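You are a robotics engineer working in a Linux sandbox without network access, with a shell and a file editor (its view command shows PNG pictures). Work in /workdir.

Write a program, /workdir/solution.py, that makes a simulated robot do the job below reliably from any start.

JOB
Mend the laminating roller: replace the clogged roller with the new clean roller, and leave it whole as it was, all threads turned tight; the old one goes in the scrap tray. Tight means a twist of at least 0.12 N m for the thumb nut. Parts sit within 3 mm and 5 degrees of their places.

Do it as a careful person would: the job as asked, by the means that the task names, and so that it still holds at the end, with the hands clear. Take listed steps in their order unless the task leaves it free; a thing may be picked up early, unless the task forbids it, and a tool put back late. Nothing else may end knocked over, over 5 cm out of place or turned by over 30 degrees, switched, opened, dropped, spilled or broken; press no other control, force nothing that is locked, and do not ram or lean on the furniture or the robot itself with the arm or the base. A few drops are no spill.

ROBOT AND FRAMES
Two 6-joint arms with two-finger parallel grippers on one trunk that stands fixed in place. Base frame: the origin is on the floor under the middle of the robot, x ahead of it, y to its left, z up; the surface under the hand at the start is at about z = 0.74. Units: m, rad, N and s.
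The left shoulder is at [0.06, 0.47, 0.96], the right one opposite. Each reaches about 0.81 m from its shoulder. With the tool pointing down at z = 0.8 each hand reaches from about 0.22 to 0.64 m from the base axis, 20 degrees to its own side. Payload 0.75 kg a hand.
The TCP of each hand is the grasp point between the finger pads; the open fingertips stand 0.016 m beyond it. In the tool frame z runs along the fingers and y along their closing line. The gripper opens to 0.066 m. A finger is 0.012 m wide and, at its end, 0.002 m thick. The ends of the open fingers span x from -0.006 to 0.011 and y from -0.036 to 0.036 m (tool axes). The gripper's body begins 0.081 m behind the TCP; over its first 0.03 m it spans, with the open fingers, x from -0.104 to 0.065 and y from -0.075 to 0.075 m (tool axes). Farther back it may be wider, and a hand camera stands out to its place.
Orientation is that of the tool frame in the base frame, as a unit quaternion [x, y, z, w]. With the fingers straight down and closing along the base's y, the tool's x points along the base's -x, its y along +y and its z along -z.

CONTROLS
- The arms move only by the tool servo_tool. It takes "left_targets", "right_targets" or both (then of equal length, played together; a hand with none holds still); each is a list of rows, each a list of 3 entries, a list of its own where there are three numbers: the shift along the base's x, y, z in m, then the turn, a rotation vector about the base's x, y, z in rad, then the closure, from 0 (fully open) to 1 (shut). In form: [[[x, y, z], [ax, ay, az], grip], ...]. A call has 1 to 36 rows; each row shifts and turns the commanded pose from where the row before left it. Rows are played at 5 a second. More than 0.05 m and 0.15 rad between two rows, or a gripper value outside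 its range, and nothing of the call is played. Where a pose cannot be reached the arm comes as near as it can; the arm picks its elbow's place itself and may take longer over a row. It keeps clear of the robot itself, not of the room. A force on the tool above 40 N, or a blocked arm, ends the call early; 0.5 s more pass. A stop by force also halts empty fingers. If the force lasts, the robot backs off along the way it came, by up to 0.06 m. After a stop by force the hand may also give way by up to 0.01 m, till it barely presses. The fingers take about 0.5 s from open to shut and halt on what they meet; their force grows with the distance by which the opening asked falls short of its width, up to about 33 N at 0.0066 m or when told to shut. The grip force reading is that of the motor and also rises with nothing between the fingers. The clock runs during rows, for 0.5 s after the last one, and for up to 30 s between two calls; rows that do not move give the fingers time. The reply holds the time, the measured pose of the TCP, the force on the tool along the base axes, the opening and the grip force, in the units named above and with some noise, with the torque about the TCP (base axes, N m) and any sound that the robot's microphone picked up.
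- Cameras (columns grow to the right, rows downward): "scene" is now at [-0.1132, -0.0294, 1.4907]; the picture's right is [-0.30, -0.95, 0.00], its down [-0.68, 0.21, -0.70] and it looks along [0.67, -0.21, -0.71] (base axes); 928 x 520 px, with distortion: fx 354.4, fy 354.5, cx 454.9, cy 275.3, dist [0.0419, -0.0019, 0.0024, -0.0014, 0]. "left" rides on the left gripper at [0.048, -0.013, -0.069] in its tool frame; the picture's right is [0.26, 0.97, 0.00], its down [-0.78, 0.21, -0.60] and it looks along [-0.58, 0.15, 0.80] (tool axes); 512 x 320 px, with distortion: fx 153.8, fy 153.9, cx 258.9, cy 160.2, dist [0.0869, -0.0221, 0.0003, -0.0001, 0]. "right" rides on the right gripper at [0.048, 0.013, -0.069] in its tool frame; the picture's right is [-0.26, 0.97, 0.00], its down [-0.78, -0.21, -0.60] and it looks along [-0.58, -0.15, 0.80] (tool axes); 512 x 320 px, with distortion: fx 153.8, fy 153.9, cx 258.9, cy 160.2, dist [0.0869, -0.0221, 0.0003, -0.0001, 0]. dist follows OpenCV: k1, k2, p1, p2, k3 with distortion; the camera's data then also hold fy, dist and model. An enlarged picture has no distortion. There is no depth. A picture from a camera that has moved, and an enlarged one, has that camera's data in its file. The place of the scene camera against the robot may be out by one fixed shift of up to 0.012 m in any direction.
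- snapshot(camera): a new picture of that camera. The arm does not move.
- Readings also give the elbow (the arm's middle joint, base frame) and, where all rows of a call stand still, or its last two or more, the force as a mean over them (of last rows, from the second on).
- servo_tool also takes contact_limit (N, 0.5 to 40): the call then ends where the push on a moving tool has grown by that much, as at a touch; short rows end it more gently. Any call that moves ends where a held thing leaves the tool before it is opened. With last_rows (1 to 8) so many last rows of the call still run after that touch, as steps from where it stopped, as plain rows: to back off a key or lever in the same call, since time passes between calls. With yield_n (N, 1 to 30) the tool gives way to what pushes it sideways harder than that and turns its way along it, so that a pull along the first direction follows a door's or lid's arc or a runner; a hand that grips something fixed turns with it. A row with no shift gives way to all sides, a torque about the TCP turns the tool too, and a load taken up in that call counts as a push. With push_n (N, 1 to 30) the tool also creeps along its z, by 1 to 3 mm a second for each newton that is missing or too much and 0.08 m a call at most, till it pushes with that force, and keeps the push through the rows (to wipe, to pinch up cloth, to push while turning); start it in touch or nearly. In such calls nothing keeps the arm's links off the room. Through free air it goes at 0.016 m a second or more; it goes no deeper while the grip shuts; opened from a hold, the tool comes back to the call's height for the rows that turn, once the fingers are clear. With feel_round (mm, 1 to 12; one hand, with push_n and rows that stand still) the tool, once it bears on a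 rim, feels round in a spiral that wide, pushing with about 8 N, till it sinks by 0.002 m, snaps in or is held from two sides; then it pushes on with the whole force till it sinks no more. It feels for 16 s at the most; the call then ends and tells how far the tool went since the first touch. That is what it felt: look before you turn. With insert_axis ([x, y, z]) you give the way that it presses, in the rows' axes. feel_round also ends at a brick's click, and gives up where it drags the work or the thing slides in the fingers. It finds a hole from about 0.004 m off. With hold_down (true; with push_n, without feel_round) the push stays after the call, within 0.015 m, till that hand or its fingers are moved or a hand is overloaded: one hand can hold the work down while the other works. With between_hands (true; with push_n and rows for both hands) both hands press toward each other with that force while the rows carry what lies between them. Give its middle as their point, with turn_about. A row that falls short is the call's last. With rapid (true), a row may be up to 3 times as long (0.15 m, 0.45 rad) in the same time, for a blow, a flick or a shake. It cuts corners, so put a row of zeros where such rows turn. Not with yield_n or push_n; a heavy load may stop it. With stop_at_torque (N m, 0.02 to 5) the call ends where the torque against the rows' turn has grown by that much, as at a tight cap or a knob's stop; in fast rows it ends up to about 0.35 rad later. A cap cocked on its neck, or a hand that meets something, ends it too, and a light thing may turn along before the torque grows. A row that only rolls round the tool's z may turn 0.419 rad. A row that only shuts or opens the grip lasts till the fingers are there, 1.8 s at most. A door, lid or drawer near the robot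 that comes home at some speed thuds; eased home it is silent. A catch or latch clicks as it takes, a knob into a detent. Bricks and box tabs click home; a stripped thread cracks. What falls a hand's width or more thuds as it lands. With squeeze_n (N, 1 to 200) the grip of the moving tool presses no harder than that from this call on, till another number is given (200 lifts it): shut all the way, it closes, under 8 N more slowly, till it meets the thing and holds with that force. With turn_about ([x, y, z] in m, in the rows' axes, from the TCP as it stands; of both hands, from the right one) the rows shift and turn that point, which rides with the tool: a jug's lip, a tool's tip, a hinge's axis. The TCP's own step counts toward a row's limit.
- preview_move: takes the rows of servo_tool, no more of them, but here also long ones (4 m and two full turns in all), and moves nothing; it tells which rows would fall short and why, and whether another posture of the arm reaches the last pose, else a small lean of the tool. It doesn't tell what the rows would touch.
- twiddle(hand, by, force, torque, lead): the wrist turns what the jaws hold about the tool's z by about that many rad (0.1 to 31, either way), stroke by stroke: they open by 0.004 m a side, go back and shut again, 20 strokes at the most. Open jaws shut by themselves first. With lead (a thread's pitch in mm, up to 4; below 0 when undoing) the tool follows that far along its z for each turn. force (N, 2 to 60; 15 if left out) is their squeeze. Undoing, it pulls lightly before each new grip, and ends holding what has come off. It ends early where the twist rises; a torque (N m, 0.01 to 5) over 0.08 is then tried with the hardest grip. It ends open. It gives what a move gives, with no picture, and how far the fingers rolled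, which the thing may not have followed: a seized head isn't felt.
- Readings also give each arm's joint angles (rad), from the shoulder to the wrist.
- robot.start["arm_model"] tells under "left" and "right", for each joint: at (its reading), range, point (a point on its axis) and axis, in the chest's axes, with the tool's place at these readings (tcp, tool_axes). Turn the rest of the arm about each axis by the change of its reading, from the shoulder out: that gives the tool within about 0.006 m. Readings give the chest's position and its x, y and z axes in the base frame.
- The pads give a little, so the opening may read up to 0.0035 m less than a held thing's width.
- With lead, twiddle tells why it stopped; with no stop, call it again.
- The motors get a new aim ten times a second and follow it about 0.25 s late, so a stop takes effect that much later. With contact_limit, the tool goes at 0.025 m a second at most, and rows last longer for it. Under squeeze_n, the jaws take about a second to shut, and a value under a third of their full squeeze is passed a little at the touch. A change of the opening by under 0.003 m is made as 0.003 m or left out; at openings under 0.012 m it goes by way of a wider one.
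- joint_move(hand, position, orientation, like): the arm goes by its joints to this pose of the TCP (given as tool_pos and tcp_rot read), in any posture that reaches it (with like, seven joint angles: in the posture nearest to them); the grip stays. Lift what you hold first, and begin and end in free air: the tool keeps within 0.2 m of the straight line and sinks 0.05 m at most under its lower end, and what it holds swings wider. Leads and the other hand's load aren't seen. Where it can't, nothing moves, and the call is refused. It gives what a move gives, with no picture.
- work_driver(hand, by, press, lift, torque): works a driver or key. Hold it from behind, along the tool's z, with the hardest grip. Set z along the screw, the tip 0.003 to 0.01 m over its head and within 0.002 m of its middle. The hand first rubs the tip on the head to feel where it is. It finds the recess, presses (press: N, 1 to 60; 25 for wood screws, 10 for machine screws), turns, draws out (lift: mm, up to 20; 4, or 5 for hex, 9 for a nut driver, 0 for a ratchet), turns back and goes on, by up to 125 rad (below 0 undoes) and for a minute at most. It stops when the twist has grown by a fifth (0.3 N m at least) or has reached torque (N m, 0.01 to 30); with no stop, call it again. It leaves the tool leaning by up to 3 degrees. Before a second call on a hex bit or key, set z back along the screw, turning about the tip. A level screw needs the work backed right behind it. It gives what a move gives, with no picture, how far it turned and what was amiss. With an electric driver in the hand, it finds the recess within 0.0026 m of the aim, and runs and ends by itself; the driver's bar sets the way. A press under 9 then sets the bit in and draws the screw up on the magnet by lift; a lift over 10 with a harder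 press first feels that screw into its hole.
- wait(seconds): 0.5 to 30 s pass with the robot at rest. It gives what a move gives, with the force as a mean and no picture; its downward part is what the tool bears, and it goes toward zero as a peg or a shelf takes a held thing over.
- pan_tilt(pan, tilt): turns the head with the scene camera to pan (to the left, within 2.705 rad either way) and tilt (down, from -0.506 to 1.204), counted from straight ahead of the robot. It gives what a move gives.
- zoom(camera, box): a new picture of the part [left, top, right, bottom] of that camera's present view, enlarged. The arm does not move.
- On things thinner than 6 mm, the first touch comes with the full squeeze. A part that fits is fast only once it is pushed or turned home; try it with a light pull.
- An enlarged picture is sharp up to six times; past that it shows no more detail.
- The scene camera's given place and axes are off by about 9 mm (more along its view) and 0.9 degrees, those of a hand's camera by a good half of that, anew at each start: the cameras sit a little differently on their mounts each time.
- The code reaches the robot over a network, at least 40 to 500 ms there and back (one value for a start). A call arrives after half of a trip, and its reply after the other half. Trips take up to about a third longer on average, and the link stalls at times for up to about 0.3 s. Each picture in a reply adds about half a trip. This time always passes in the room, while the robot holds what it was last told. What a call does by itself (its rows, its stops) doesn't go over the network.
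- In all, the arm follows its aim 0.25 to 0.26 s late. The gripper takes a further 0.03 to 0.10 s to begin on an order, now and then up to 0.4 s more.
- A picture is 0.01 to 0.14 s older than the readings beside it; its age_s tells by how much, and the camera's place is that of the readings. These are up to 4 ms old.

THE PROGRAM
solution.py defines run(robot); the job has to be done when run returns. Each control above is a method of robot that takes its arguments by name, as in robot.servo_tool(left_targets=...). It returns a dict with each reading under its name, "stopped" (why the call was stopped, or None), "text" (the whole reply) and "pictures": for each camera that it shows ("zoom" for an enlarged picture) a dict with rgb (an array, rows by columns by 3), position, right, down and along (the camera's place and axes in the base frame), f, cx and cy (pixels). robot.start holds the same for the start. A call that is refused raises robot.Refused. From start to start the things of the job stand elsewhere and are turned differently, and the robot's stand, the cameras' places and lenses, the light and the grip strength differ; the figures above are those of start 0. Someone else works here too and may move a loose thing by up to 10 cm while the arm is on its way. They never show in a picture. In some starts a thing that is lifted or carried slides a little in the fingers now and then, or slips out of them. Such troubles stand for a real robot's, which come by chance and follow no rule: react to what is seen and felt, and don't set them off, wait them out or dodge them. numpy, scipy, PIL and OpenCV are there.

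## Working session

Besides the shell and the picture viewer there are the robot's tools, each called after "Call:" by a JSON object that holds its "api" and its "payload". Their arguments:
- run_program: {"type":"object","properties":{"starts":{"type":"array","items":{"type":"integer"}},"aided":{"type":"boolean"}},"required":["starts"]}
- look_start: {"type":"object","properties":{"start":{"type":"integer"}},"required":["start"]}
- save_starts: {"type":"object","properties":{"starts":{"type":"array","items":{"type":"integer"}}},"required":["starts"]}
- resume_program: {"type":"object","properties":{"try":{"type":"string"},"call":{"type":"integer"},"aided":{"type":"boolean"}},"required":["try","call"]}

Start 0 reads:
clock: 0.0
left_tool_pos: [0.2851, 0.0504, 1.0666]
left_tcp_rot: [0.002, 1.0, 0.011, -0.005]
left_ft_force: [0.2, 0.3, -0.2]
left_moment: [0.0, 0.0, 0.01]
left_gripper_width: 0.066
left_finger_force: 0.0
left_joint angles: [1.079, 0.466, 0.0, 0.887, 0.0, 1.813, 1.075]
left_elbow: [0.1489, 0.3041, 1.2011]
right_tool_pos: [0.4029, -0.2757, 1.0393]
right_tcp_rot: [-0.002, 1.0, -0.006, -0.009]
right_ft_force: [0.0, -0.3, 0.7]
right_moment: [0.0, 0.04, 0.02]
right_gripper_width: 0.066
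right_finger_force: 0.0
right_joint angles: [0.517, 0.133, 0.0, 1.473, -0.002, 1.557, 0.511]
right_elbow: [0.1463, -0.421, 1.249]
chest position: [0.0002, 0.0, 0.9601]
chest axes: [[1.0, -0.0002, 0.0], [0.0002, 1.0, 0.0], [0.0, 0.0, 1.0]]
head pan, tilt: [-0.304, 0.794]
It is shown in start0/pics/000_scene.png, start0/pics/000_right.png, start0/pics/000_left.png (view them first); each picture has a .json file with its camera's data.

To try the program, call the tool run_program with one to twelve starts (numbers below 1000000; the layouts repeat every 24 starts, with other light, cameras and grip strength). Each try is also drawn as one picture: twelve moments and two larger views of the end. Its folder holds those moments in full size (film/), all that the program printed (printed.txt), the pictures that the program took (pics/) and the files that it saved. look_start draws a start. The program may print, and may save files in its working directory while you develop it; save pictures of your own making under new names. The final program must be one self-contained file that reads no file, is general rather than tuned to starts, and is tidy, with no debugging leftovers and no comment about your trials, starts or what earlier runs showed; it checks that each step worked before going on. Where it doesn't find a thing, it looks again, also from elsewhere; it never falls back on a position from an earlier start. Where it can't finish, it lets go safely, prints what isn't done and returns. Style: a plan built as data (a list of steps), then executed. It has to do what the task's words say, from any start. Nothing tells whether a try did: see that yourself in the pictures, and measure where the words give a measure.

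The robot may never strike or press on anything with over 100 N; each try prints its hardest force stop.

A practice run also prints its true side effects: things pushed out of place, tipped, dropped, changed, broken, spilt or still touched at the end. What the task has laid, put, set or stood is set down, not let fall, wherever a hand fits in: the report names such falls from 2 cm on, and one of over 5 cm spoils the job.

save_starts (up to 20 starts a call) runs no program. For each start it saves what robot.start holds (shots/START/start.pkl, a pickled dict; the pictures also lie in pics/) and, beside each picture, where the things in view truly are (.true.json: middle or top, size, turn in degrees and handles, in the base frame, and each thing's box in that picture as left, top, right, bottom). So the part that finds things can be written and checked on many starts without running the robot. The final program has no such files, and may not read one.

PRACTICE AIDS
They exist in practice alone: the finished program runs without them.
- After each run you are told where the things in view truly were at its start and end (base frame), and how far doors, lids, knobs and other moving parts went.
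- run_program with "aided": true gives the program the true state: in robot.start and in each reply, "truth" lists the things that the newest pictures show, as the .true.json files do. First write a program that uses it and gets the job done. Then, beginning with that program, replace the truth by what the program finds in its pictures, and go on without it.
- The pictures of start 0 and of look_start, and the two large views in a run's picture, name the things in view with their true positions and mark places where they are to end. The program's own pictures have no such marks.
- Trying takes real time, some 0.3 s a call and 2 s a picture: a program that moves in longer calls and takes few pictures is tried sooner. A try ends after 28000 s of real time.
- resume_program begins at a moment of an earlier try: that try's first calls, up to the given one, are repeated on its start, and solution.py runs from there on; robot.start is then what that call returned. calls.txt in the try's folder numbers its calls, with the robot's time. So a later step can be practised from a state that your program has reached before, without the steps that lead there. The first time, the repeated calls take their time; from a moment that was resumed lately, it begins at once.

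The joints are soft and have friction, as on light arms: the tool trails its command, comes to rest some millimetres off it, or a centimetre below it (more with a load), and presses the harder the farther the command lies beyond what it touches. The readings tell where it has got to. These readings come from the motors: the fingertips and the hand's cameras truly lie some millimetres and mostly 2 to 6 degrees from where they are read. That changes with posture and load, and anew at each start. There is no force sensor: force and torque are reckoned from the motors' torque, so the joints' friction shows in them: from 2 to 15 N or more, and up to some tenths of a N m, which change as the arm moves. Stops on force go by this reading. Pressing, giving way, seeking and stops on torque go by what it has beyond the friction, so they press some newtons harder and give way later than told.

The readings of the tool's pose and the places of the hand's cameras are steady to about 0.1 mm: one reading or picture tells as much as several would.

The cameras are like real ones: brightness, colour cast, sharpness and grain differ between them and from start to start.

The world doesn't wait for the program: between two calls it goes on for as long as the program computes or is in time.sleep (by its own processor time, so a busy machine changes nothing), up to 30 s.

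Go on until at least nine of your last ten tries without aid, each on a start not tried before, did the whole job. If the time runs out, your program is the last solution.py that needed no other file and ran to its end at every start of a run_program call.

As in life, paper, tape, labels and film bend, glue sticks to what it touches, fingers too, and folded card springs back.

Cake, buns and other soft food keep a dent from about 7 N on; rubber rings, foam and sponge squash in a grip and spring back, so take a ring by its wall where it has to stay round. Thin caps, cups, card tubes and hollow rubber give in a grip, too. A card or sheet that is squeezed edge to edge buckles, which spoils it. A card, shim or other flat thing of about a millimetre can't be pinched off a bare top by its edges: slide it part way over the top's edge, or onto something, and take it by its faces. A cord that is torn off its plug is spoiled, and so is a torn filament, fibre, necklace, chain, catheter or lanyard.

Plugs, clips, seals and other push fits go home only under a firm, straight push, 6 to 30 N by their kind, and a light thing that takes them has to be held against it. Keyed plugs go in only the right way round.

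```bash
cd /workdir; ls -laR . | head -50; cat start0/pics/*.json; nproc; python3 -V
```

```text
.:
total 16
drwxr-xr-x  4 agent agent 4096 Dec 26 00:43 .
drwxr-xr-x 22 root  root  4096 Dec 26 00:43 ..
drwxr-xr-x  2 agent agent 4096 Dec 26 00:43 pics
drwxr-xr-x  3 agent agent 4096 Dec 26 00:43 start0

./pics:
total 8
drwxr-xr-x 2 agent agent 4096 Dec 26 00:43 .
drwxr-xr-x 4 agent agent 4096 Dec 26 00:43 ..

./start0:
total 12
drwxr-xr-x 3 agent agent 4096 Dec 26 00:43 .
drwxr-xr-x 4 agent agent 4096 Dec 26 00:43 ..
drwxr-xr-x 2 agent agent 4096 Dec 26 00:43 pics

./start0/pics:
total 1080
drwxr-xr-x 2 agent agent   4096 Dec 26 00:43 .
drwxr-xr-x 3 agent agent   4096 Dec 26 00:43 ..
-rw-r--r-- 1 agent agent    277 Jan  1  1970 000_left.json
-rw-r--r-- 1 agent agent 195766 Jan  1  1970 000_left.png
-rw-r--r-- 1 agent agent    280 Jan  1  1970 000_right.json
-rw-r--r-- 1 agent agent 228091 Jan  1  1970 000_right.png
-rw-r--r-- 1 agent agent    279 Jan  1  1970 000_scene.json
-rw-r--r-- 1 agent agent 655984 Jan  1  1970 000_scene.png
{"position": [0.2382, 0.0359, 1.1358], "right": [-0.2528, 0.9673, 0.0226], "down": [0.7826, 0.1908, 0.5925], "along": [0.5689, 0.1676, -0.8052], "f": 153.8, "cx": 258.9, "cy": 160.2, "fy": 153.9, "dist": [0.0869, -0.0221, 0.0003, -0.0001, 0], "model": "radial", "age_s": 0.028}{"position": [0.3565, -0.2622, 1.1103], "right": [0.2523, 0.9676, -0.0158], "down": [0.7865, -0.1956, 0.5859], "along": [0.5638, -0.1602, -0.8103], "f": 153.8, "cx": 258.9, "cy": 160.2, "fy": 153.9, "dist": [0.0869, -0.0221, 0.0003, -0.0001, 0], "model": "radial", "age_s": 0.039}{"position": [-0.1132, -0.0294, 1.4907], "right": [-0.2998, -0.954, 0.0], "down": [-0.6803, 0.2138, -0.7011], "along": [0.6688, -0.2102, -0.7131], "f": 354.4, "cx": 454.9, "cy": 275.3, "fy": 354.5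, "dist": [0.0419, -0.0019, 0.0024, -0.0014, 0], "model": "radial", "age_s": 0.024}2
Python 3.13.15
```

View /workdir/start0/pics/000_scene.png

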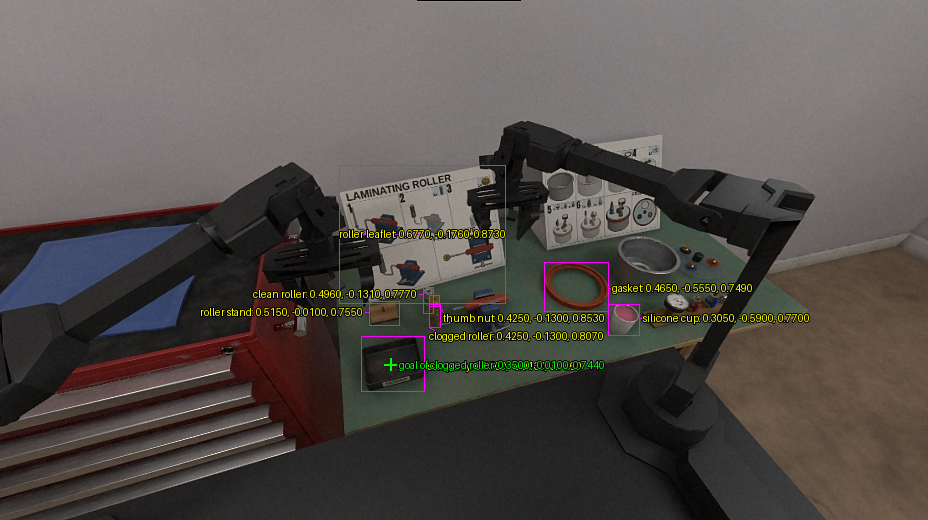

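View /workdir/start0/pics/000_right.png

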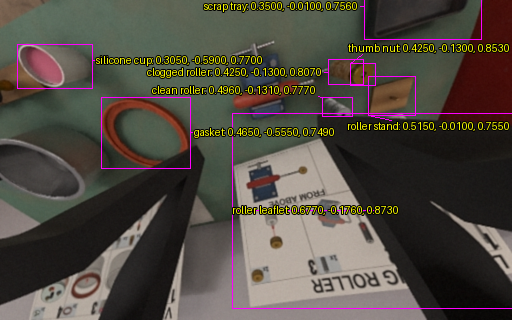

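View /workdir/start0/pics/000_left.png

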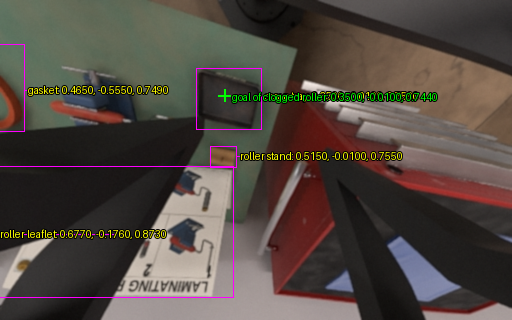

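Call:
{"api": "save_starts", "payload": {"starts": [0,1,2,3,4,5,6,7,8,9,10,11,12,13,14,15,16,17,18,19]}}

```text
shots/0: start.pkl, pics/000_scene.true.json, pics/000_right.true.json, pics/000_left.true.json
shots/1: start.pkl, pics/000_scene.true.json, pics/000_right.true.json, pics/000_left.true.json
shots/2: start.pkl, pics/000_scene.true.json, pics/000_right.true.json, pics/000_left.true.json
shots/3: start.pkl, pics/000_scene.true.json, pics/000_right.true.json, pics/000_left.true.json
shots/4: start.pkl, pics/000_scene.true.json, pics/000_right.true.json, pics/000_left.true.json
shots/5: start.pkl, pics/000_scene.true.json, pics/000_right.true.json, pics/000_left.true.json
shots/6: start.pkl, pics/000_scene.true.json, pics/000_right.true.json, pics/000_left.true.json
shots/7: start.pkl, pics/000_scene.true.json, pics/000_right.true.json, pics/000_left.true.json
shots/8: start.pkl, pics/000_scene.true.json, pics/000_right.true.json, pics/000_left.true.json
shots/9: start.pkl, pics/000_scene.true.json, pics/000_right.true.json, pics/000_left.true.json
shots/10: start.pkl, pics/000_scene.true.json, pics/000_right.true.json, pics/000_left.true.json
shots/11: start.pkl, pics/000_scene.true.json, pics/000_right.true.json, pics/000_left.true.json
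shots/12: start.pkl, pics/000_scene.true.json, pics/000_right.true.json, pics/000_left.true.json
shots/13: start.pkl, pics/000_scene.true.json, pics/000_right.true.json, pics/000_left.true.json
shots/14: start.pkl, pics/000_scene.true.json, pics/000_right.true.json, pics/000_left.true.json
shots/15: start.pkl, pics/000_scene.true.json, pics/000_right.true.json, pics/000_left.true.json
shots/16: start.pkl, pics/000_scene.true.json, pics/000_right.true.json, pics/000_left.true.json
shots/17: start.pkl, pics/000_scene.true.json, pics/000_right.true.json, pics/000_left.true.json
shots/18: start.pkl, pics/000_scene.true.json, pics/000_right.true.json, pics/000_left.true.json
shots/19: start.pkl, pics/000_scene.true.json, pics/000_right.true.json, pics/000_left.true.json
```

Call:
{"api": "look_start", "payload": {"start": 1}}

```text
clock: 0.0
left_tool_pos: [0.3188, 0.1528, 1.0092]
left_tcp_rot: [0.002, 1.0, 0.009, -0.007]
left_ft_force: [-0.7, -0.7, 0.2]
left_moment: [0.02, -0.01, -0.01]
left_gripper_width: 0.066
left_finger_force: 0.0
left_joint angles: [0.887, 0.194, 0.0, 1.491, 0.0, 1.48, 0.881]
left_elbow: [0.133, 0.3799, 1.2432]
right_tool_pos: [0.3199, -0.1499, 1.0097]
right_tcp_rot: [-0.002, 1.0, -0.008, -0.006]
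right_ft_force: [0.4, 0.2, 0.8]
right_moment: [0.03, 0.01, 0.0]
right_gripper_width: 0.066
right_finger_force: 0.1
right_joint angles: [0.89, 0.201, 0.0, 1.48, 0.0, 1.482, 0.885]
right_elbow: [0.1339, -0.378, 1.242]
chest position: [-0.0001, 0.0002, 0.9601]
chest axes: [[1.0, -0.0002, 0.0], [0.0002, 1.0, 0.0], [0.0, 0.0, 1.0]]
head pan, tilt: [0.246, 0.873]
pictures: runs/002_start1/pics/000_scene.png, runs/002_start1/pics/000_right.png, runs/002_start1/pics/000_left.png
```

```bash
cd /workdir; cat shots/0/pics/000_scene.true.json; echo; cat shots/1/pics/000_scene.true.json; python3 -c "
import pickle
d=pickle.load(open('shots/0/start.pkl','rb'))
for k,v in d.items():
    if k=='pictures':
        for c,p in v.items(): print(c,{a:(b if a!='rgb' else b.shape) for a,b in p.items()})
    else: print(k,repr(v))
"
```

```text
{"time_s": 0.0, "things": [{"name": "clean roller", "centre": [0.496, -0.131, 0.777], "size": [0.025, 0.024, 0.075], "yaw": 160.0, "tilt": 0, "foot_top_z": [0.74, 0.815], "box": [423, 287, 433, 313]}, {"name": "thumb nut", "centre": [0.425, -0.13, 0.853], "size": [0.024, 0.024, 0.014], "yaw": -90.0, "tilt": 0, "foot_top_z": [0.846, 0.86], "box": [429, 295, 439, 306]}, {"name": "clogged roller", "centre": [0.425, -0.13, 0.807], "size": [0.025, 0.024, 0.075], "yaw": -90.0, "tilt": 0, "foot_top_z": [0.77, 0.845], "box": [429, 304, 440, 327]}, {"name": "scrap", "top": [0.35, -0.01, 0.744], "size": [0.124, 0.094], "yaw": -90.0}, {"name": "scrap tray", "centre": [0.35, -0.01, 0.756], "size": [0.13, 0.1, 0.032], "yaw": -90.0, "tilt": 0, "foot_top_z": [0.74, 0.772], "box": [361, 336, 424, 391]}, {"name": "roller leaflet", "centre": [0.677, -0.176, 0.873], "size": [0.42, 0.193, 0.265], "yaw": -84.0, "tilt": 0, "foot_top_z": [0.74, 1.005], "box": [339, 165, 505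, 303]}, {"name": "roller stand", "centre": [0.515, -0.01, 0.755], "size": [0.07, 0.06, 0.031], "yaw": -90.0, "tilt": 0, "foot_top_z": [0.74, 0.771], "box": [369, 301, 399, 325]}, {"name": "gasket", "centre": [0.465, -0.555, 0.749], "size": [0.175, 0.175, 0.018], "yaw": -90.0, "tilt": 0, "foot_top_z": [0.74, 0.758], "box": [544, 262, 608, 311]}, {"name": "silicone cup", "centre": [0.305, -0.59, 0.77], "size": [0.056, 0.056, 0.06], "yaw": -90.0, "tilt": 0, "foot_top_z": [0.74, 0.8], "box": [608, 304, 639, 335]}]}
{"time_s": 0.0, "things": [{"name": "clean roller", "centre": [0.544, 0.01, 0.777], "size": [0.025, 0.024, 0.075], "yaw": 169.0, "tilt": 0, "foot_top_z": [0.74, 0.815], "box": [530, 246, 546, 278]}, {"name": "thumb nut", "centre": [0.425, -0.03, 0.853], "size": [0.024, 0.024, 0.014], "yaw": -90.0, "tilt": 0, "foot_top_z": [0.846, 0.86], "box": [550, 279, 565, 292]}, {"name": "clogged roller", "centre": [0.425, -0.03, 0.807], "size": [0.025, 0.024, 0.075], "yaw": -90.0, "tilt": 0, "foot_top_z": [0.77, 0.845], "box": [543, 286, 563, 318]}, {"name": "scrap", "top": [0.35, 0.09, 0.744], "size": [0.124, 0.094], "yaw": -90.0}, {"name": "scrap tray", "centre": [0.35, 0.09, 0.756], "size": [0.13, 0.1, 0.032], "yaw": -90.0, "tilt": 0, "foot_top_z": [0.74, 0.772], "box": [443, 305, 519, 367]}, {"name": "roller stand", "centre": [0.515, 0.09, 0.755], "size": [0.07, 0.06, 0.031], "yaw": -90.0, "tilt": 0, "foot_top_z": [0.74, 0.771], "box": [478, 261, 516, 290]}, {"name": "roller leaflet", "centre": [0.691, -0.135, 0.873], "size": [0.42, 0.193, 0.265], "yaw": -94.0, "tilt": 0, "foot_top_z": [0.74, 1.005], "box": [509, 104, 766, 287]}, {"name": "silicone cup", "centre": [0.305, -0.49, 0.77], "size": [0.056, 0.056, 0.06], "yaw": -90.0, "tilt": 0, "foot_top_z": [0.74, 0.8], "box":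 [807, 407, 874, 456]}, {"name": "gasket", "centre": [0.465, -0.455, 0.749], "size": [0.175, 0.175, 0.018], "yaw": -90.0, "tilt": 0, "foot_top_z": [0.74, 0.758], "box": [727, 306, 841, 396]}]}stopped None
text 'clock: 0.0\nleft_tool_pos: [0.2851, 0.0504, 1.0666]\nleft_tcp_rot: [0.002, 1.0, 0.011, -0.005]\nleft_ft_force: [0.2, 0.3, -0.2]\nleft_moment: [0.0, 0.0, 0.01]\nleft_gripper_width: 0.066\nleft_finger_force: 0.0\nleft_joint angles: [1.079, 0.466, 0.0, 0.887, 0.0, 1.813, 1.075]\nleft_elbow: [0.1489, 0.3041, 1.2011]\nright_tool_pos: [0.4029, -0.2757, 1.0393]\nright_tcp_rot: [-0.002, 1.0, -0.006, -0.009]\nright_ft_force: [0.0, -0.3, 0.7]\nright_moment: [0.0, 0.04, 0.02]\nright_gripper_width: 0.066\nright_finger_force: 0.0\nright_joint angles: [0.517, 0.133, 0.0, 1.473, -0.002, 1.557, 0.511]\nright_elbow: [0.1463, -0.421, 1.249]\nchest position: [0.0002, 0.0, 0.9601]\nchest axes: [[1.0, -0.0002, 0.0], [0.0002, 1.0, 0.0], [0.0, 0.0, 1.0]]\nhead pan, tilt: [-0.304, 0.794]'
clock 0.0
left_tool_pos [0.2851, 0.0504, 1.0666]
left_tcp_rot [0.002, 1.0, 0.011, -0.005]
left_ft_force [0.2, 0.3, -0.2]
left_moment [0.0, 0.0, 0.01]
left_gripper_width 0.066
left_finger_force 0.0
left_joint angles [1.079, 0.466, 0.0, 0.887, 0.0, 1.813, 1.075]
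left_elbow [0.1489, 0.3041, 1.2011]
right_tool_pos [0.4029, -0.2757, 1.0393]
right_tcp_rot [-0.002, 1.0, -0.006, -0.009]
right_ft_force [0.0, -0.3, 0.7]
right_moment [0.0, 0.04, 0.02]
right_gripper_width 0.066
right_finger_force 0.0
right_joint angles [0.517, 0.133, 0.0, 1.473, -0.002, 1.557, 0.511]
right_elbow [0.1463, -0.421, 1.249]
chest position [0.0002, 0.0, 0.9601]
chest axes [[1.0, -0.0002, 0.0], [0.0002, 1.0, 0.0], [0.0, 0.0, 1.0]]
head pan, tilt [-0.304, 0.794]
scene {'position': array([-0.1132, -0.0294,  1.4907]), 'right': array([-0.2998, -0.954 ,  0.    ]), 'down': array([-0.6803,  0.2138, -0.7011]), 'along': array([ 0.6688, -0.2102, -0.7131]), 'f': 354.4, 'cx': 454.9, 'cy': 275.3, 'fy': 354.5, 'dist': array([ 0.0419, -0.0019,  0.0024, -0.0014,  0.    ]), 'model': 'radial', 'age_s': 0.024, 'rgb': (520, 928, 3)}
right {'position': array([ 0.3565, -0.2622,  1.1103]), 'right': array([ 0.2523,  0.9676, -0.0158]), 'down': array([ 0.7865, -0.1956,  0.5859]), 'along': array([ 0.5638, -0.1602, -0.8103]), 'f': 153.8, 'cx': 258.9, 'cy': 160.2, 'fy': 153.9, 'dist': array([ 0.0869, -0.0221,  0.0003, -0.0001,  0.    ]), 'model': 'radial', 'age_s': 0.039, 'rgb': (320, 512, 3)}
left {'position': array([0.2382, 0.0359, 1.1358]), 'right': array([-0.2528,  0.9673,  0.0226]), 'down': array([0.7826, 0.1908, 0.5925]), 'along': array([ 0.5689,  0.1676, -0.8052]), 'f': 153.8, 'cx': 258.9, 'cy': 160.2, 'fy': 153.9, 'dist': array([ 0.0869, -0.0221,  0.0003, -0.0001,  0.    ]), 'model': 'radial', 'age_s': 0.028, 'rgb': (320, 512, 3)}
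arm_model {'left': {'at': [1.07844, 0.46565, 0.0, 0.88698, 0.0007, 1.81287, 1.07477], 'range': [[-3.05433, 3.05433], [-1.81514, 1.22173], [0.0, 0.0], [0.03491, 3.10669], [-3.05433, 3.05433], [-1.8326, 2.19911], [-3.05433, 3.05433]], 'point': [[0.06, 0.47, -0.0481], [0.06, 0.47, 0.0], [0.06, 0.47, 0.0], [0.1488, 0.3044, 0.2413], [0.2411, 0.1323, 0.2846], [0.2873, 0.0463, 0.3062], [0.286, 0.0485, 0.2015]], 'axis': [[0.0, 0.0, -1.0], [0.8812, 0.4727, 0.0], [0.0, 0.0, 0.0], [0.8812, 0.4727, 0.0], [-0.4615, 0.8604, -0.2164], [0.8813, 0.4726, -0.0006], [0.0119, -0.0209, 0.9997]], 'slides': [False, False, False, False, False, False, False], 'tcp': [0.285, 0.0505, 0.1066], 'tool_axes': [[-0.9999, 0.0029, 0.0112], [0.0032, 0.9998, 0.0208], [-0.0111, 0.0209, -0.9997]]}, 'right': {'at': [0.51592, 0.13265, 0.0, 1.47306, -0.00105, 1.55753, 0.51156], 'range': [[-3.05433, 3.05433], [-1.81514, 1.22173], [0.0, 0.0], [0.03491, 3.10669], [-3.05433, 3.05433], [-1.8326, 2.19911], [-3.05433, 3.05433]], 'point': [[0.06, -0.47, -0.048], [0.06, -0.47, 0.0], [0.06, -0.47, 0.0], [0.1459, -0.4213, 0.2895], [0.3197, -0.3227, 0.2825], [0.4067, -0.2734, 0.279], [0.4047, -0.2746, 0.1743]], 'axis': [[0.0, 0.0, 1.0], [-0.4933, 0.8699, 0.0], [0.0, 0.0, 0.0], [-0.4933, 0.8699, 0.0], [0.8693, 0.493, -0.0348], [-0.4933, 0.8698, -0.001], [-0.0184, -0.0115, -0.9998]], 'slides': [False, False, False, False, False, False, False], 'tcp': [0.4031, -0.2757, 0.0793], 'tool_axes': [[-0.9998, -0.0035, 0.0176], [-0.0037, 0.9999, -0.0115], [-0.0176, -0.0115, -0.9998]]}}
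```

View /workdir/runs/002_start1/pics/000_scene.png

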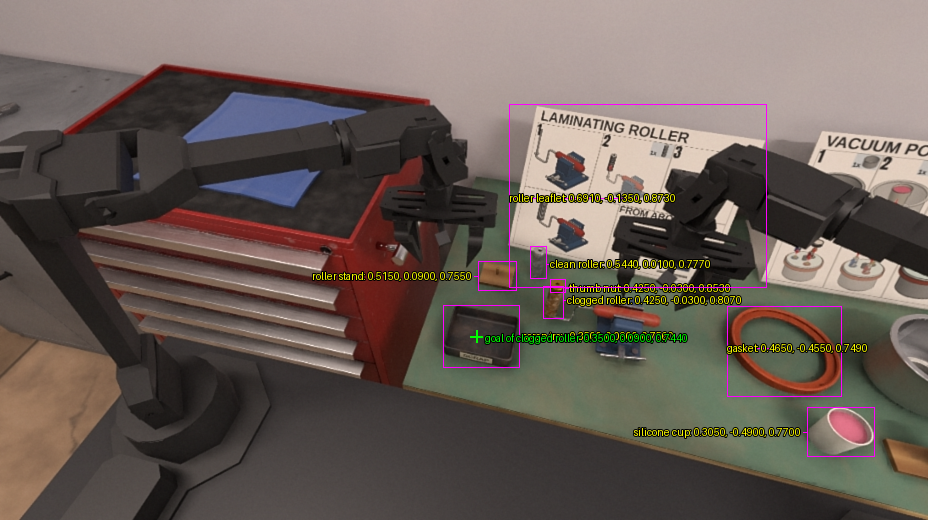

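Call:
{"api": "save_starts", "payload": {"starts": [20,21,22,23]}}

```text
shots/20: start.pkl, pics/000_scene.true.json, pics/000_right.true.json, pics/000_left.true.json
shots/21: start.pkl, pics/000_scene.true.json, pics/000_right.true.json, pics/000_left.true.json
shots/22: start.pkl, pics/000_scene.true.json, pics/000_right.true.json, pics/000_left.true.json
shots/23: start.pkl, pics/000_scene.true.json, pics/000_right.true.json, pics/000_left.true.json
```

```bash
cd /workdir; python3 -c "
import json,pickle
for s in range(24):
    T={}
    for c in ['scene','left','right']:
        for t in json.load(open(f'shots/{s}/pics/000_{c}.true.json'))['things']: T[t['name']]=t
    d=pickle.load(open(f'shots/{s}/start.pkl','rb'))
    print(s, ' | '.join(f\"{n[:9]} {T[n]['centre']} {T[n]['yaw']:.0f}\" for n in ['clean roller','thumb nut','scrap tray','roller stand','roller leaflet'] if n in T))
    print('      ', [n for n in T if n not in ['clean roller','thumb nut','scrap tray','roller stand','roller leaflet','scrap','clogged roller']], d['left_tool_pos'], d['right_tool_pos'], d['head pan, tilt'], d['pictures']['scene']['f'], d['pictures']['left']['f'], d['chest position'])
"
python3 -c "
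from PIL import Image
for k in range(2):
    W=Image.new('RGB',(3*620,4*347))
    for i in range(12):
        W.paste(Image.open(f'/workdir/shots/{k*12+i}/pics/000_scene.png').resize((620,347)),((i%3)*620,(i//3)*347))
    W.save(f'/tmp/m{k}.png')
"
```

```text
0 clean rol [0.496, -0.131, 0.777] 160 | thumb nut [0.425, -0.13, 0.853] -90 | scrap tra [0.35, -0.01, 0.756] -90 | roller st [0.515, -0.01, 0.755] -90 | roller le [0.677, -0.176, 0.873] -84
       ['gasket', 'silicone cup'] [0.2851, 0.0504, 1.0666] [0.4029, -0.2757, 1.0393] [-0.304, 0.794] 354.4 153.8 [0.0002, 0.0, 0.9601]
1 clean rol [0.544, 0.01, 0.777] 169 | thumb nut [0.425, -0.03, 0.853] -90 | scrap tra [0.35, 0.09, 0.756] -90 | roller st [0.515, 0.09, 0.755] -90 | roller le [0.691, -0.135, 0.873] -94
       ['silicone cup', 'gasket'] [0.3188, 0.1528, 1.0092] [0.3199, -0.1499, 1.0097] [0.246, 0.873] 444.0 153.8 [-0.0001, 0.0002, 0.9601]
2 clean rol [0.485, 0.034, 0.777] 119 | thumb nut [0.425, 0.07, 0.853] -90 | scrap tra [0.336, 0.059, 0.756] -82 | roller st [0.515, 0.19, 0.755] -90 | roller le [0.686, 0.032, 0.873] -89
       ['silicone cup', 'gasket'] [0.3129, 0.1658, 1.0364] [0.2774, -0.0781, 1.0459] [0.166, 1.096] 384.3 153.8 [-0.0001, 0.0001, 0.9598]
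3 clean rol [0.493, 0.112, 0.777] 11 | thumb nut [0.425, 0.07, 0.853] -90 | scrap tra [0.328, 0.09, 0.756] 96 | roller st [0.515, 0.19, 0.755] -90 | roller le [0.71, 0.072, 0.873] -91
       ['silicone cup', 'gasket'] [0.2935, 0.1989, 1.1] [0.3377, -0.1008, 1.0085] [0.052, 0.808] 388.4 153.8 [-0.0001, 0.0001, 0.96]
4 clean rol [0.381, 0.141, 0.777] -83 | thumb nut [0.425, 0.07, 0.853] -90 | scrap tra [0.546, 0.077, 0.756] -175 | roller st [0.515, 0.19, 0.755] -90
       ['silicone cup', 'gasket'] [0.3394, 0.2449, 1.0655] [0.3335, -0.114, 1.0455] [0.215, 0.998] 417.9 153.8 [-0.0001, 0.0001, 0.9598]
5 clean rol [0.539, 0.0, 0.777] 158 | thumb nut [0.425, -0.03, 0.853] -90 | scrap tra [0.35, 0.09, 0.756] -90 | roller st [0.515, 0.09, 0.755] -90
       [] [0.2716, 0.1019, 1.0733] [0.3081, -0.1742, 1.114] [0.337, 0.869] 370.6 153.8 [0.0, -0.0001, 0.96]
6 clean rol [0.399, -0.073, 0.777] -34 | thumb nut [0.475, -0.08, 0.853] -90 | scrap tra [0.4, 0.04, 0.756] -90 | roller st [0.565, 0.04, 0.755] -90 | roller le [0.771, -0.171, 0.873] -87
       ['silicone cup', 'gasket'] [0.3398, 0.0981, 1.0353] [0.4159, -0.2729, 1.0098] [0.129, 0.894] 442.6 153.8 [-0.0002, 0.0001, 0.9598]
7 clean rol [0.48, -0.146, 0.777] 166 | thumb nut [0.425, -0.13, 0.853] -90 | scrap tra [0.35, -0.01, 0.756] -90 | roller st [0.515, -0.01, 0.755] -90 | roller le [0.694, -0.203, 0.873] -84
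       ['silicone cup', 'gasket'] [0.3488, 0.0528, 1.0075] [0.3667, -0.2918, 1.0915] [-0.017, 0.862] 408.2 153.8 [-0.0, -0.0, 0.9599]
8 clean rol [0.504, -0.181, 0.777] 94 | thumb nut [0.525, -0.13, 0.853] -90 | scrap tra [0.45, -0.01, 0.756] -90
       [] [0.284, 0.0529, 1.0711] [0.2925, -0.2005, 1.0955] [0.086, 0.653] 349.6 153.8 [-0.0001, 0.0, 0.9601]
9 clean rol [0.568, 0.041, 0.752] 31 | thumb nut [0.425, -0.03, 0.853] -90 | scrap tra [0.394, 0.074, 0.756] -171 | roller st [0.525, 0.108, 0.755] -67 | roller le [0.708, -0.038, 0.873] -85
       ['silicone cup', 'gasket'] [0.3273, 0.1325, 1.0093] [0.3319, -0.1189, 1.009] [-0.309, 1.026] 337.9 153.8 [-0.0001, -0.0001, 0.96]
10 clean rol [0.514, -0.145, 0.777] -137 | thumb nut [0.425, -0.08, 0.853] -90 | scrap tra [0.35, 0.04, 0.756] -90 | roller st [0.515, 0.04, 0.755] -90 | roller le [0.696, -0.07, 0.873] -89
       [] [0.3466, 0.0652, 1.0075] [0.2972, -0.1934, 1.111] [-0.274, 0.726] 328.0 153.8 [-0.0001, 0.0, 0.96]
11 clean rol [0.575, -0.005, 0.777] -114 | thumb nut [0.425, -0.03, 0.853] -90 | scrap tra [0.35, 0.09, 0.756] -90 | roller st [0.515, 0.09, 0.755] -90 | roller le [0.723, -0.033, 0.873] -90
       ['silicone cup', 'gasket'] [0.3388, 0.1007, 1.0084] [0.3258, -0.1346, 1.0096] [-0.07, 0.876] 400.2 153.8 [0.0001, -0.0001, 0.96]
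12 clean rol [0.506, 0.054, 0.777] 70 | thumb nut [0.425, 0.07, 0.853] -90 | scrap tra [0.35, 0.19, 0.756] -90 | roller st [0.515, 0.19, 0.755] -90
       ['silicone cup'] [0.3423, 0.2403, 1.0795] [0.2783, -0.0763, 1.0672] [0.606, 0.838] 331.2 153.8 [-0.0, 0.0, 0.9599]
13 clean rol [0.541, 0.012, 0.777] 169 | thumb nut [0.425, -0.03, 0.853] -90 | scrap tra [0.35, 0.09, 0.756] -90 | roller st [0.515, 0.09, 0.755] -90 | roller le [0.714, -0.068, 0.873] -92
       [] [0.3387, 0.1017, 1.0091] [0.3324, -0.119, 1.0318] [0.38, 0.986] 349.4 153.8 [-0.0001, -0.0, 0.9599]
14 clean rol [0.516, 0.091, 0.777] 88 | thumb nut [0.425, 0.07, 0.853] -90 | scrap tra [0.35, 0.19, 0.756] -90 | roller st [0.515, 0.19, 0.755] -90 | roller le [0.712, -0.03, 0.873] -93
       ['silicone cup', 'gasket'] [0.3495, 0.2296, 1.0413] [0.3454, -0.0661, 1.0082] [0.59, 0.993] 383.7 153.8 [-0.0003, -0.0002, 0.96]
15 clean rol [0.309, -0.167, 0.777] 165 | thumb nut [0.475, -0.08, 0.853] -90 | scrap tra [0.443, 0.044, 0.756] -94 | roller st [0.565, 0.04, 0.755] -90 | roller le [0.724, -0.117, 0.873] -87
       [] [0.348, 0.0595, 1.0079] [0.2969, -0.1935, 1.0892] [-0.276, 0.944] 362.2 153.8 [0.0001, 0.0001, 0.9601]
16 clean rol [0.297, -0.064, 0.777] -69 | thumb nut [0.425, -0.08, 0.853] -90 | scrap tra [0.35, 0.04, 0.756] -90 | roller st [0.515, 0.04, 0.755] -90 | roller le [0.698, -0.139, 0.873] -92
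       ['silicone cup', 'gasket'] [0.3397, 0.0964, 1.0083] [0.344, -0.2375, 1.0356] [0.276, 0.808] 439.3 153.8 [-0.0001, 0.0002, 0.9601]
17 clean rol [0.305, -0.056, 0.777] -62 | thumb nut [0.425, 0.02, 0.853] -90 | scrap tra [0.35, 0.14, 0.756] -90 | roller st [0.515, 0.14, 0.755] -90 | roller le [0.701, 0.026, 0.873] -92
       ['silicone cup', 'gasket'] [0.3303, 0.1263, 1.0091] [0.329, -0.1259, 1.0093] [0.497, 0.962] 357.4 153.8 [-0.0001, -0.0, 0.9602]
18 clean rol [0.629, 0.111, 0.777] 140 | thumb nut [0.475, -0.08, 0.853] -90 | scrap tra [0.4, 0.04, 0.756] -90 | roller st [0.565, 0.04, 0.755] -90
       ['top tool chest drawer', 'rag', 'second tool chest drawer', 'third tool chest drawer'] [0.344, 0.6971, 1.0662] [0.3177, -0.1543, 1.0383] [0.084, 1.002] 398.7 153.8 [0.0001, 0.0002, 0.9601]
19 clean rol [0.495, -0.071, 0.777] -8 | thumb nut [0.475, -0.13, 0.853] -90 | scrap tra [0.4, -0.01, 0.756] -90 | roller st [0.565, -0.01, 0.755] -90
       ['silicone cup'] [0.3463, 0.0702, 1.008] [0.3402, -0.2422, 1.0322] [-0.073, 0.935] 448.0 153.8 [0.0, -0.0001, 0.9599]
20 clean rol [0.563, 0.256, 0.777] -131 | thumb nut [0.425, 0.07, 0.853] -90 | scrap tra [0.543, 0.054, 0.756] -167 | roller st [0.515, 0.19, 0.755] -90
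       ['rag', 'top tool chest drawer'] [0.4174, 0.3361, 1.0388] [0.2795, -0.071, 1.0853] [0.37, 1.002] 409.1 153.8 [0.0, -0.0001, 0.9601]
21 clean rol [0.516, 0.1, 0.777] 91 | thumb nut [0.425, 0.07, 0.853] -90 | scrap tra [0.35, 0.19, 0.756] -90 | roller st [0.515, 0.19, 0.755] -90 | roller le [0.708, -0.022, 0.873] -95
       ['silicone cup', 'gasket'] [0.3584, 0.2156, 1.0546] [0.3438, -0.0745, 1.0075] [0.29, 1.002] 334.4 153.8 [0.0002, 0.0002, 0.96]
22 clean rol [0.56, 0.055, 0.777] -114 | thumb nut [0.525, -0.13, 0.853] -90 | scrap tra [0.45, -0.01, 0.756] -90
       ['top tool chest drawer', 'rag', 'second tool chest drawer', 'third tool chest drawer'] [0.364, 0.6698, 1.0667] [0.3543, -0.2219, 1.0754] [-0.323, 0.915] 382.7 153.8 [0.0, -0.0, 0.9598]
23 clean rol [0.452, 0.106, 0.777] -157 | thumb nut [0.425, -0.03, 0.853] -90 | scrap tra [0.35, 0.09, 0.756] -90 | roller st [0.515, 0.09, 0.755] -90 | roller le [0.692, -0.065, 0.873] -81
       ['silicone cup'] [0.3167, 0.1584, 1.0861] [0.3338, -0.1135, 1.0086] [0.199, 0.888] 331.7 153.8 [-0.0002, 0.0001, 0.96]
```

View /tmp/m0.png

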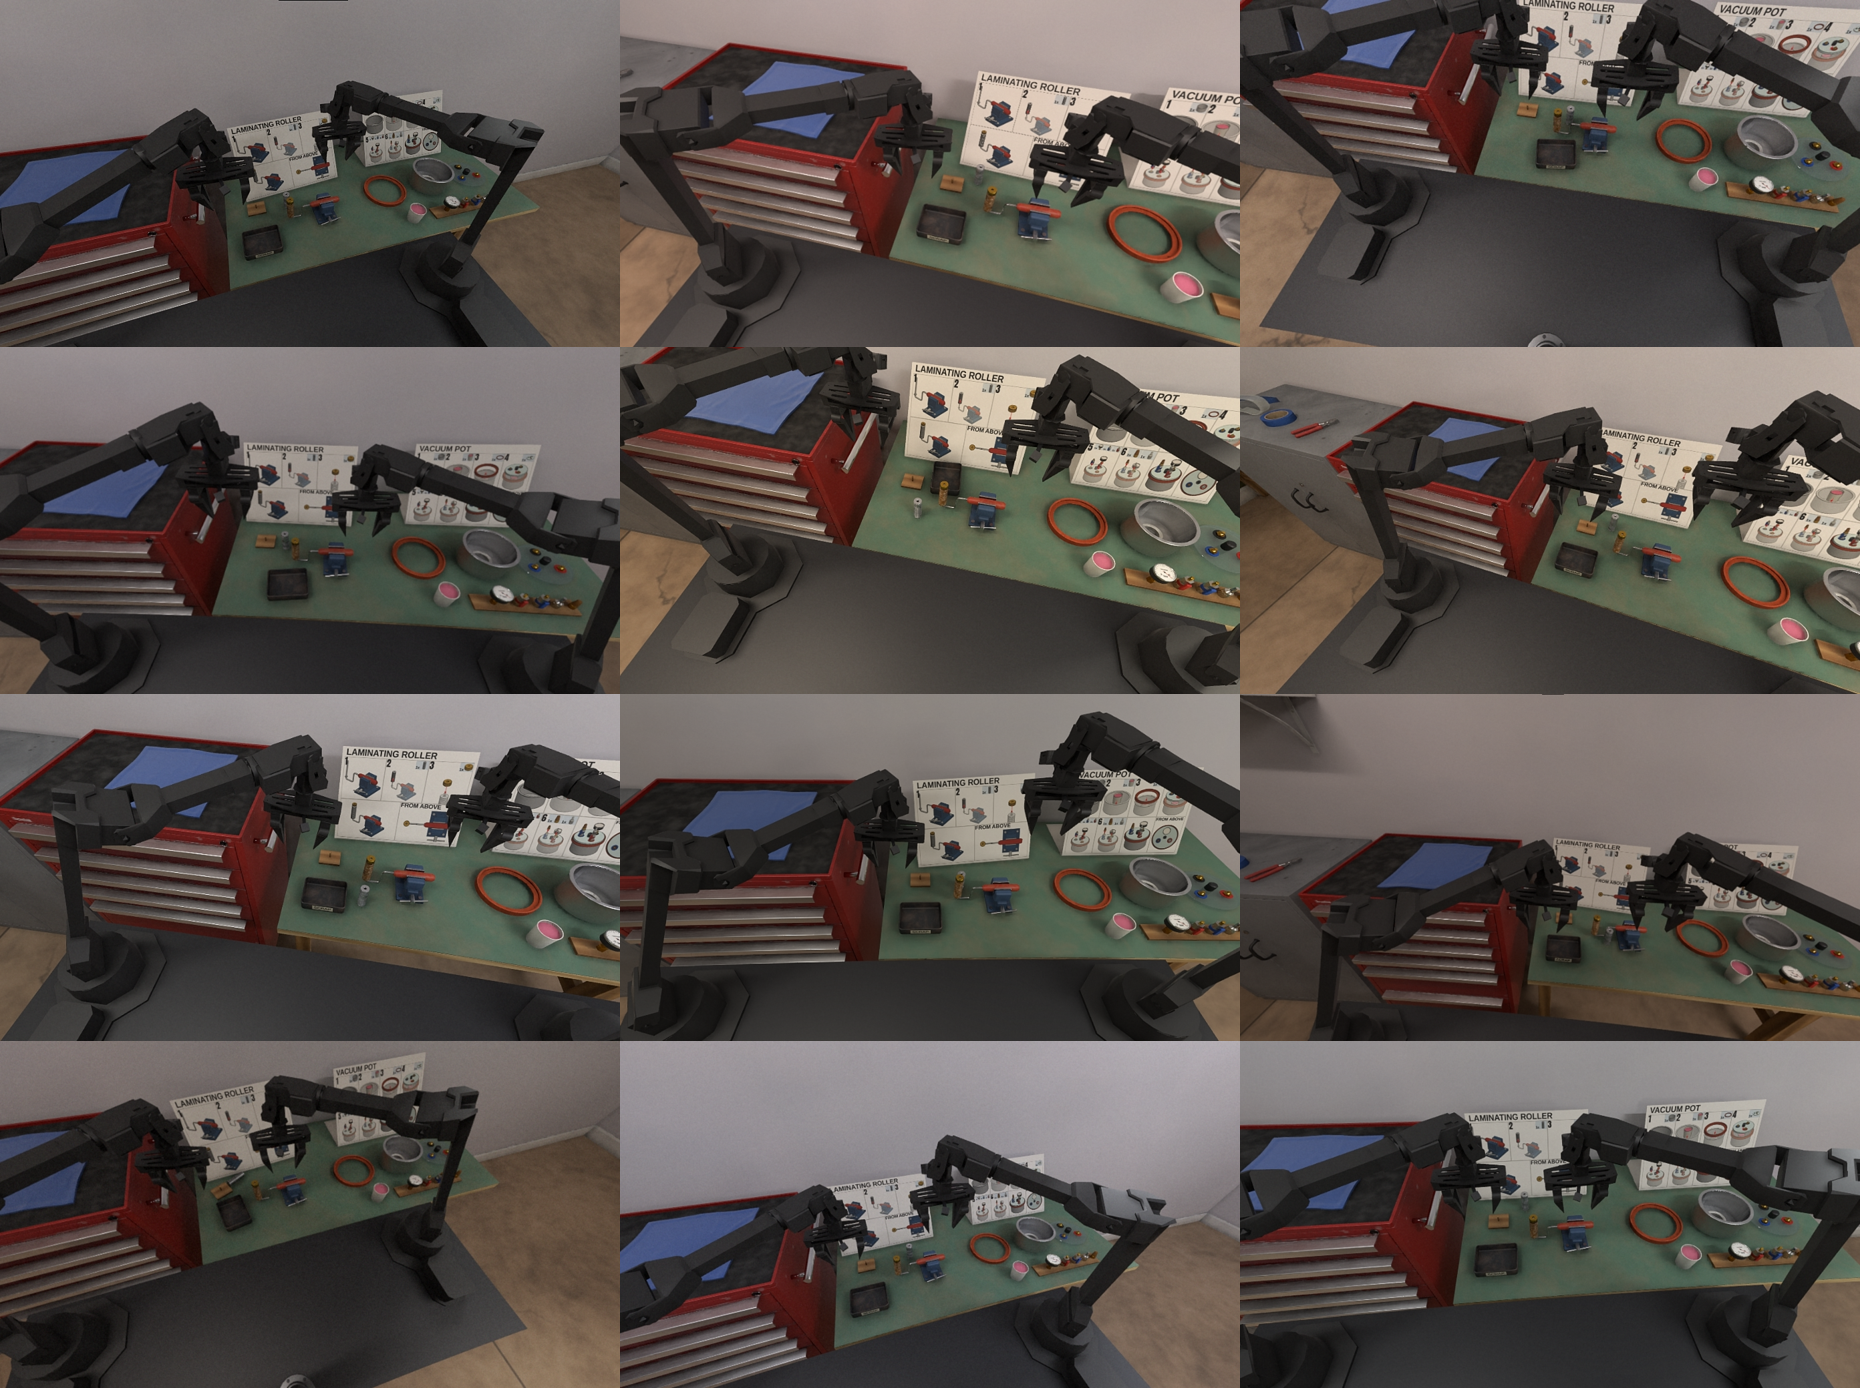

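```bash
cd /workdir; cat > solution.py <<'EOF'
import numpy as np, pickle
def proj(p, X):
    d = np.array(X)-p['position']
    x,y,z = d@p['right'], d@p['down'], d@p['along']
    return p['cx']+p['f']*x/z, p['cy']+p['f']*y/z
def run(robot):
    s = robot.start
    L=np.array(s['left_tool_pos']); R=np.array(s['right_tool_pos'])
    n=10
    dl=(np.array([0.3,0.4,1.1])-L)/n; dr=(np.array([0.3,-0.45,1.1])-R)/n
    r=robot.servo_tool(left_targets=[[dl.tolist(),[0,0,0],0]]*n,right_targets=[[dr.tolist(),[0,0,0],0]]*n)
    print(r['text']); print(r.keys(), r['pictures'].keys())
    r=robot.pan_tilt(pan=0,tilt=0.85)
    print(r['pictures'].keys())
    r=robot.snapshot(camera='scene')
    print(r['text'])
    p=r['pictures']['scene']
    print(r['truth'])
    T={t['name']:t for t in r['truth']['things']} if isinstance(r['truth'],dict) else {t['name']:t for t in r['truth']}
    for n,h in [('roller leaflet',130),('clogged roller',80),('clogged roller',40),('clean roller',40),('roller stand',40),('scrap tray',60)]:
        u,v=proj(p,T[n]['centre'])
        z=robot.zoom(camera='scene',box=[int(u-h),int(v-h*0.75),int(u+h),int(v+h*0.75)])
        print(z['text'], {k:(v if k!='rgb' else v.shape) for k,v in z['pictures']['zoom'].items()})
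EOF
```

```text
(no output)
```

Call:
{"api": "run_program", "payload": {"starts": [1], "aided": true}}

```text
start 1: the program crashed; ended at 4 s after 3 calls; force stops 0; side effects: none; picture: runs/004_start1/film.png
truly, at the start (base frame, m): clean roller middle [0.544, 0.01, 0.777], turned 169.0 degrees; thumb nut middle [0.425, -0.03, 0.853], turned -90.0 degrees; clogged roller middle [0.425, -0.03, 0.807], turned -90.0 degrees; scrap top [0.35, 0.09, 0.744], turned -90.0 degrees; scrap tray middle [0.35, 0.09, 0.756], turned -90.0 degrees; roller stand middle [0.515, 0.09, 0.755], turned -90.0 degrees; roller leaflet middle [0.691, -0.135, 0.873], turned -94.0 degrees; silicone cup middle [0.305, -0.49, 0.77], turned -90.0 degrees; gasket middle [0.465, -0.455, 0.749], turned -90.0 degrees
truly, at the end (base frame, m): clean roller middle [0.544, 0.01, 0.777], turned 169.0 degrees; thumb nut middle [0.425, -0.03, 0.853], turned -90.0 degrees; clogged roller middle [0.425, -0.03, 0.807], turned -90.0 degrees; scrap top [0.35, 0.09, 0.744], turned -90.0 degrees; silicone cup middle [0.305, -0.49, 0.77], turned -90.0 degrees; vacuum gauge middle [0.303, -0.635, 0.776], turned -90.0 degrees; rag middle [0.569, 0.599, 0.963], its own corners [[0.404, 0.768, 0.964], [0.401, 0.445, 0.963], [0.724, 0.436, 0.964], [0.727, 0.76, 0.963]], 100% lying open; top tool chest drawer middle [0.469, 0.65, 0.872], slid to 0.0 (shut 0.0, open 0.375); gasket middle [0.465, -0.455, 0.749], turned -90.0 degrees; vacuum pot middle [0.46, -0.66, 0.782], turned -90.0 degrees; second tool chest drawer middle [0.469, 0.65, 0.779], slid to 0.0 (shut 0.0, open 0.375)
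truly, parts that move: top tool chest drawer slides from 0 (shut) to 375 (open) mm: 0 at the start, 0 to 0 on the way, 0 at the end; second tool chest drawer slides from 0 (shut) to 375 (open) mm: 0 at the start, 0 to 0 on the way, 0 at the end
angles', 'left_elbow', 'right_tool_pos', 'right_tcp_rot', 'right_ft_force', 'right_moment', 'right_gripper_width', 'right_finger_force', 'right_joint angles', 'right_elbow', "left joints allow a turn about the tool's z of", "right joints allow a turn about the tool's z of", 'chest position', 'chest axes', 'head pan, tilt', 'truth', 'pictures']) dict_keys([])
dict_keys([])
taken
[{'name': 'clean roller', 'centre': [0.544, 0.01, 0.777], 'size': [0.025, 0.024, 0.075], 'yaw': 169.0, 'tilt': 0, 'foot_top_z': [0.74, 0.815]}, {'name': 'thumb nut', 'centre': [0.425, -0.03, 0.853], 'size': [0.024, 0.024, 0.014], 'yaw': -90.0, 'tilt': 0, 'foot_top_z': [0.846, 0.86]}, {'name': 'clogged roller', 'centre': [0.425, -0.03, 0.807], 'size': [0.025, 0.024, 0.075], 'yaw': -90.0, 'tilt': 0, 'foot_top_z': [0.77, 0.845]}, {'name': 'scrap', 'top': [0.35, 0.09, 0.744], 'size': [0.124, 0.094], 'yaw': -90.0}, {'name': 'silicone cup', 'centre': [0.305, -0.49, 0.77], 'size': [0.056, 0.056, 0.06], 'yaw': -90.0, 'tilt': 0, 'foot_top_z': [0.74, 0.8]}, {'name': 'vacuum gauge', 'centre': [0.303, -0.635, 0.776], 'size': [0.05, 0.05, 0.054], 'yaw': -90.0, 'tilt': 0, 'foot_top_z': [0.749, 0.803]}, {'name': 'rag', 'centre': [0.569, 0.599, 0.963], 'corners': [[0.724, 0.436, 0.964], [0.727, 0.76, 0.963], [0.404, 0.768, 0.964], [0.401, 0.445, 0.963]], 'top_z': 0.965, 'own_corners': [[0.404, 0.768, 0.964], [0.401, 0.445, 0.963], [0.724, 0.436, 0.964], [0.727, 0.76, 0.963]], 'lies_open': 1.0}, {'name': 'top tool chest drawer', 'centre': [0.469, 0.65, 0.872], 'handles': [[0.306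, 0.65, 0.912]], 'moves': 'slides', 'axis': [-1.0, 0.0, 0.0], 'now': 0.0, 'shut_open': [0.0, 0.375]}, {'name': 'gasket', 'centre': [0.465, -0.455, 0.749], 'size': [0.175, 0.175, 0.018], 'yaw': -90.0, 'tilt': 0, 'foot_top_z': [0.74, 0.758]}, {'name': 'vacuum pot', 'centre': [0.46, -0.66, 0.782], 'size': [0.162, 0.162, 0.085], 'yaw': -90.0, 'tilt': 0, 'foot_top_z': [0.74, 0.825]}, {'name': 'second tool chest drawer', 'centre': [0.469, 0.65, 0.779], 'handles': [[0.306, 0.65, 0.819]], 'moves': 'slides', 'axis': [-1.0, 0.0, 0.0], 'now': 0.0, 'shut_open': [0.0, 0.375]}]
Traceback (most recent call last):
  File "solution.py", line 21, in run
    u,v=proj(p,T[n]['centre'])
               ~^^^
KeyError: 'roller leaflet'
```

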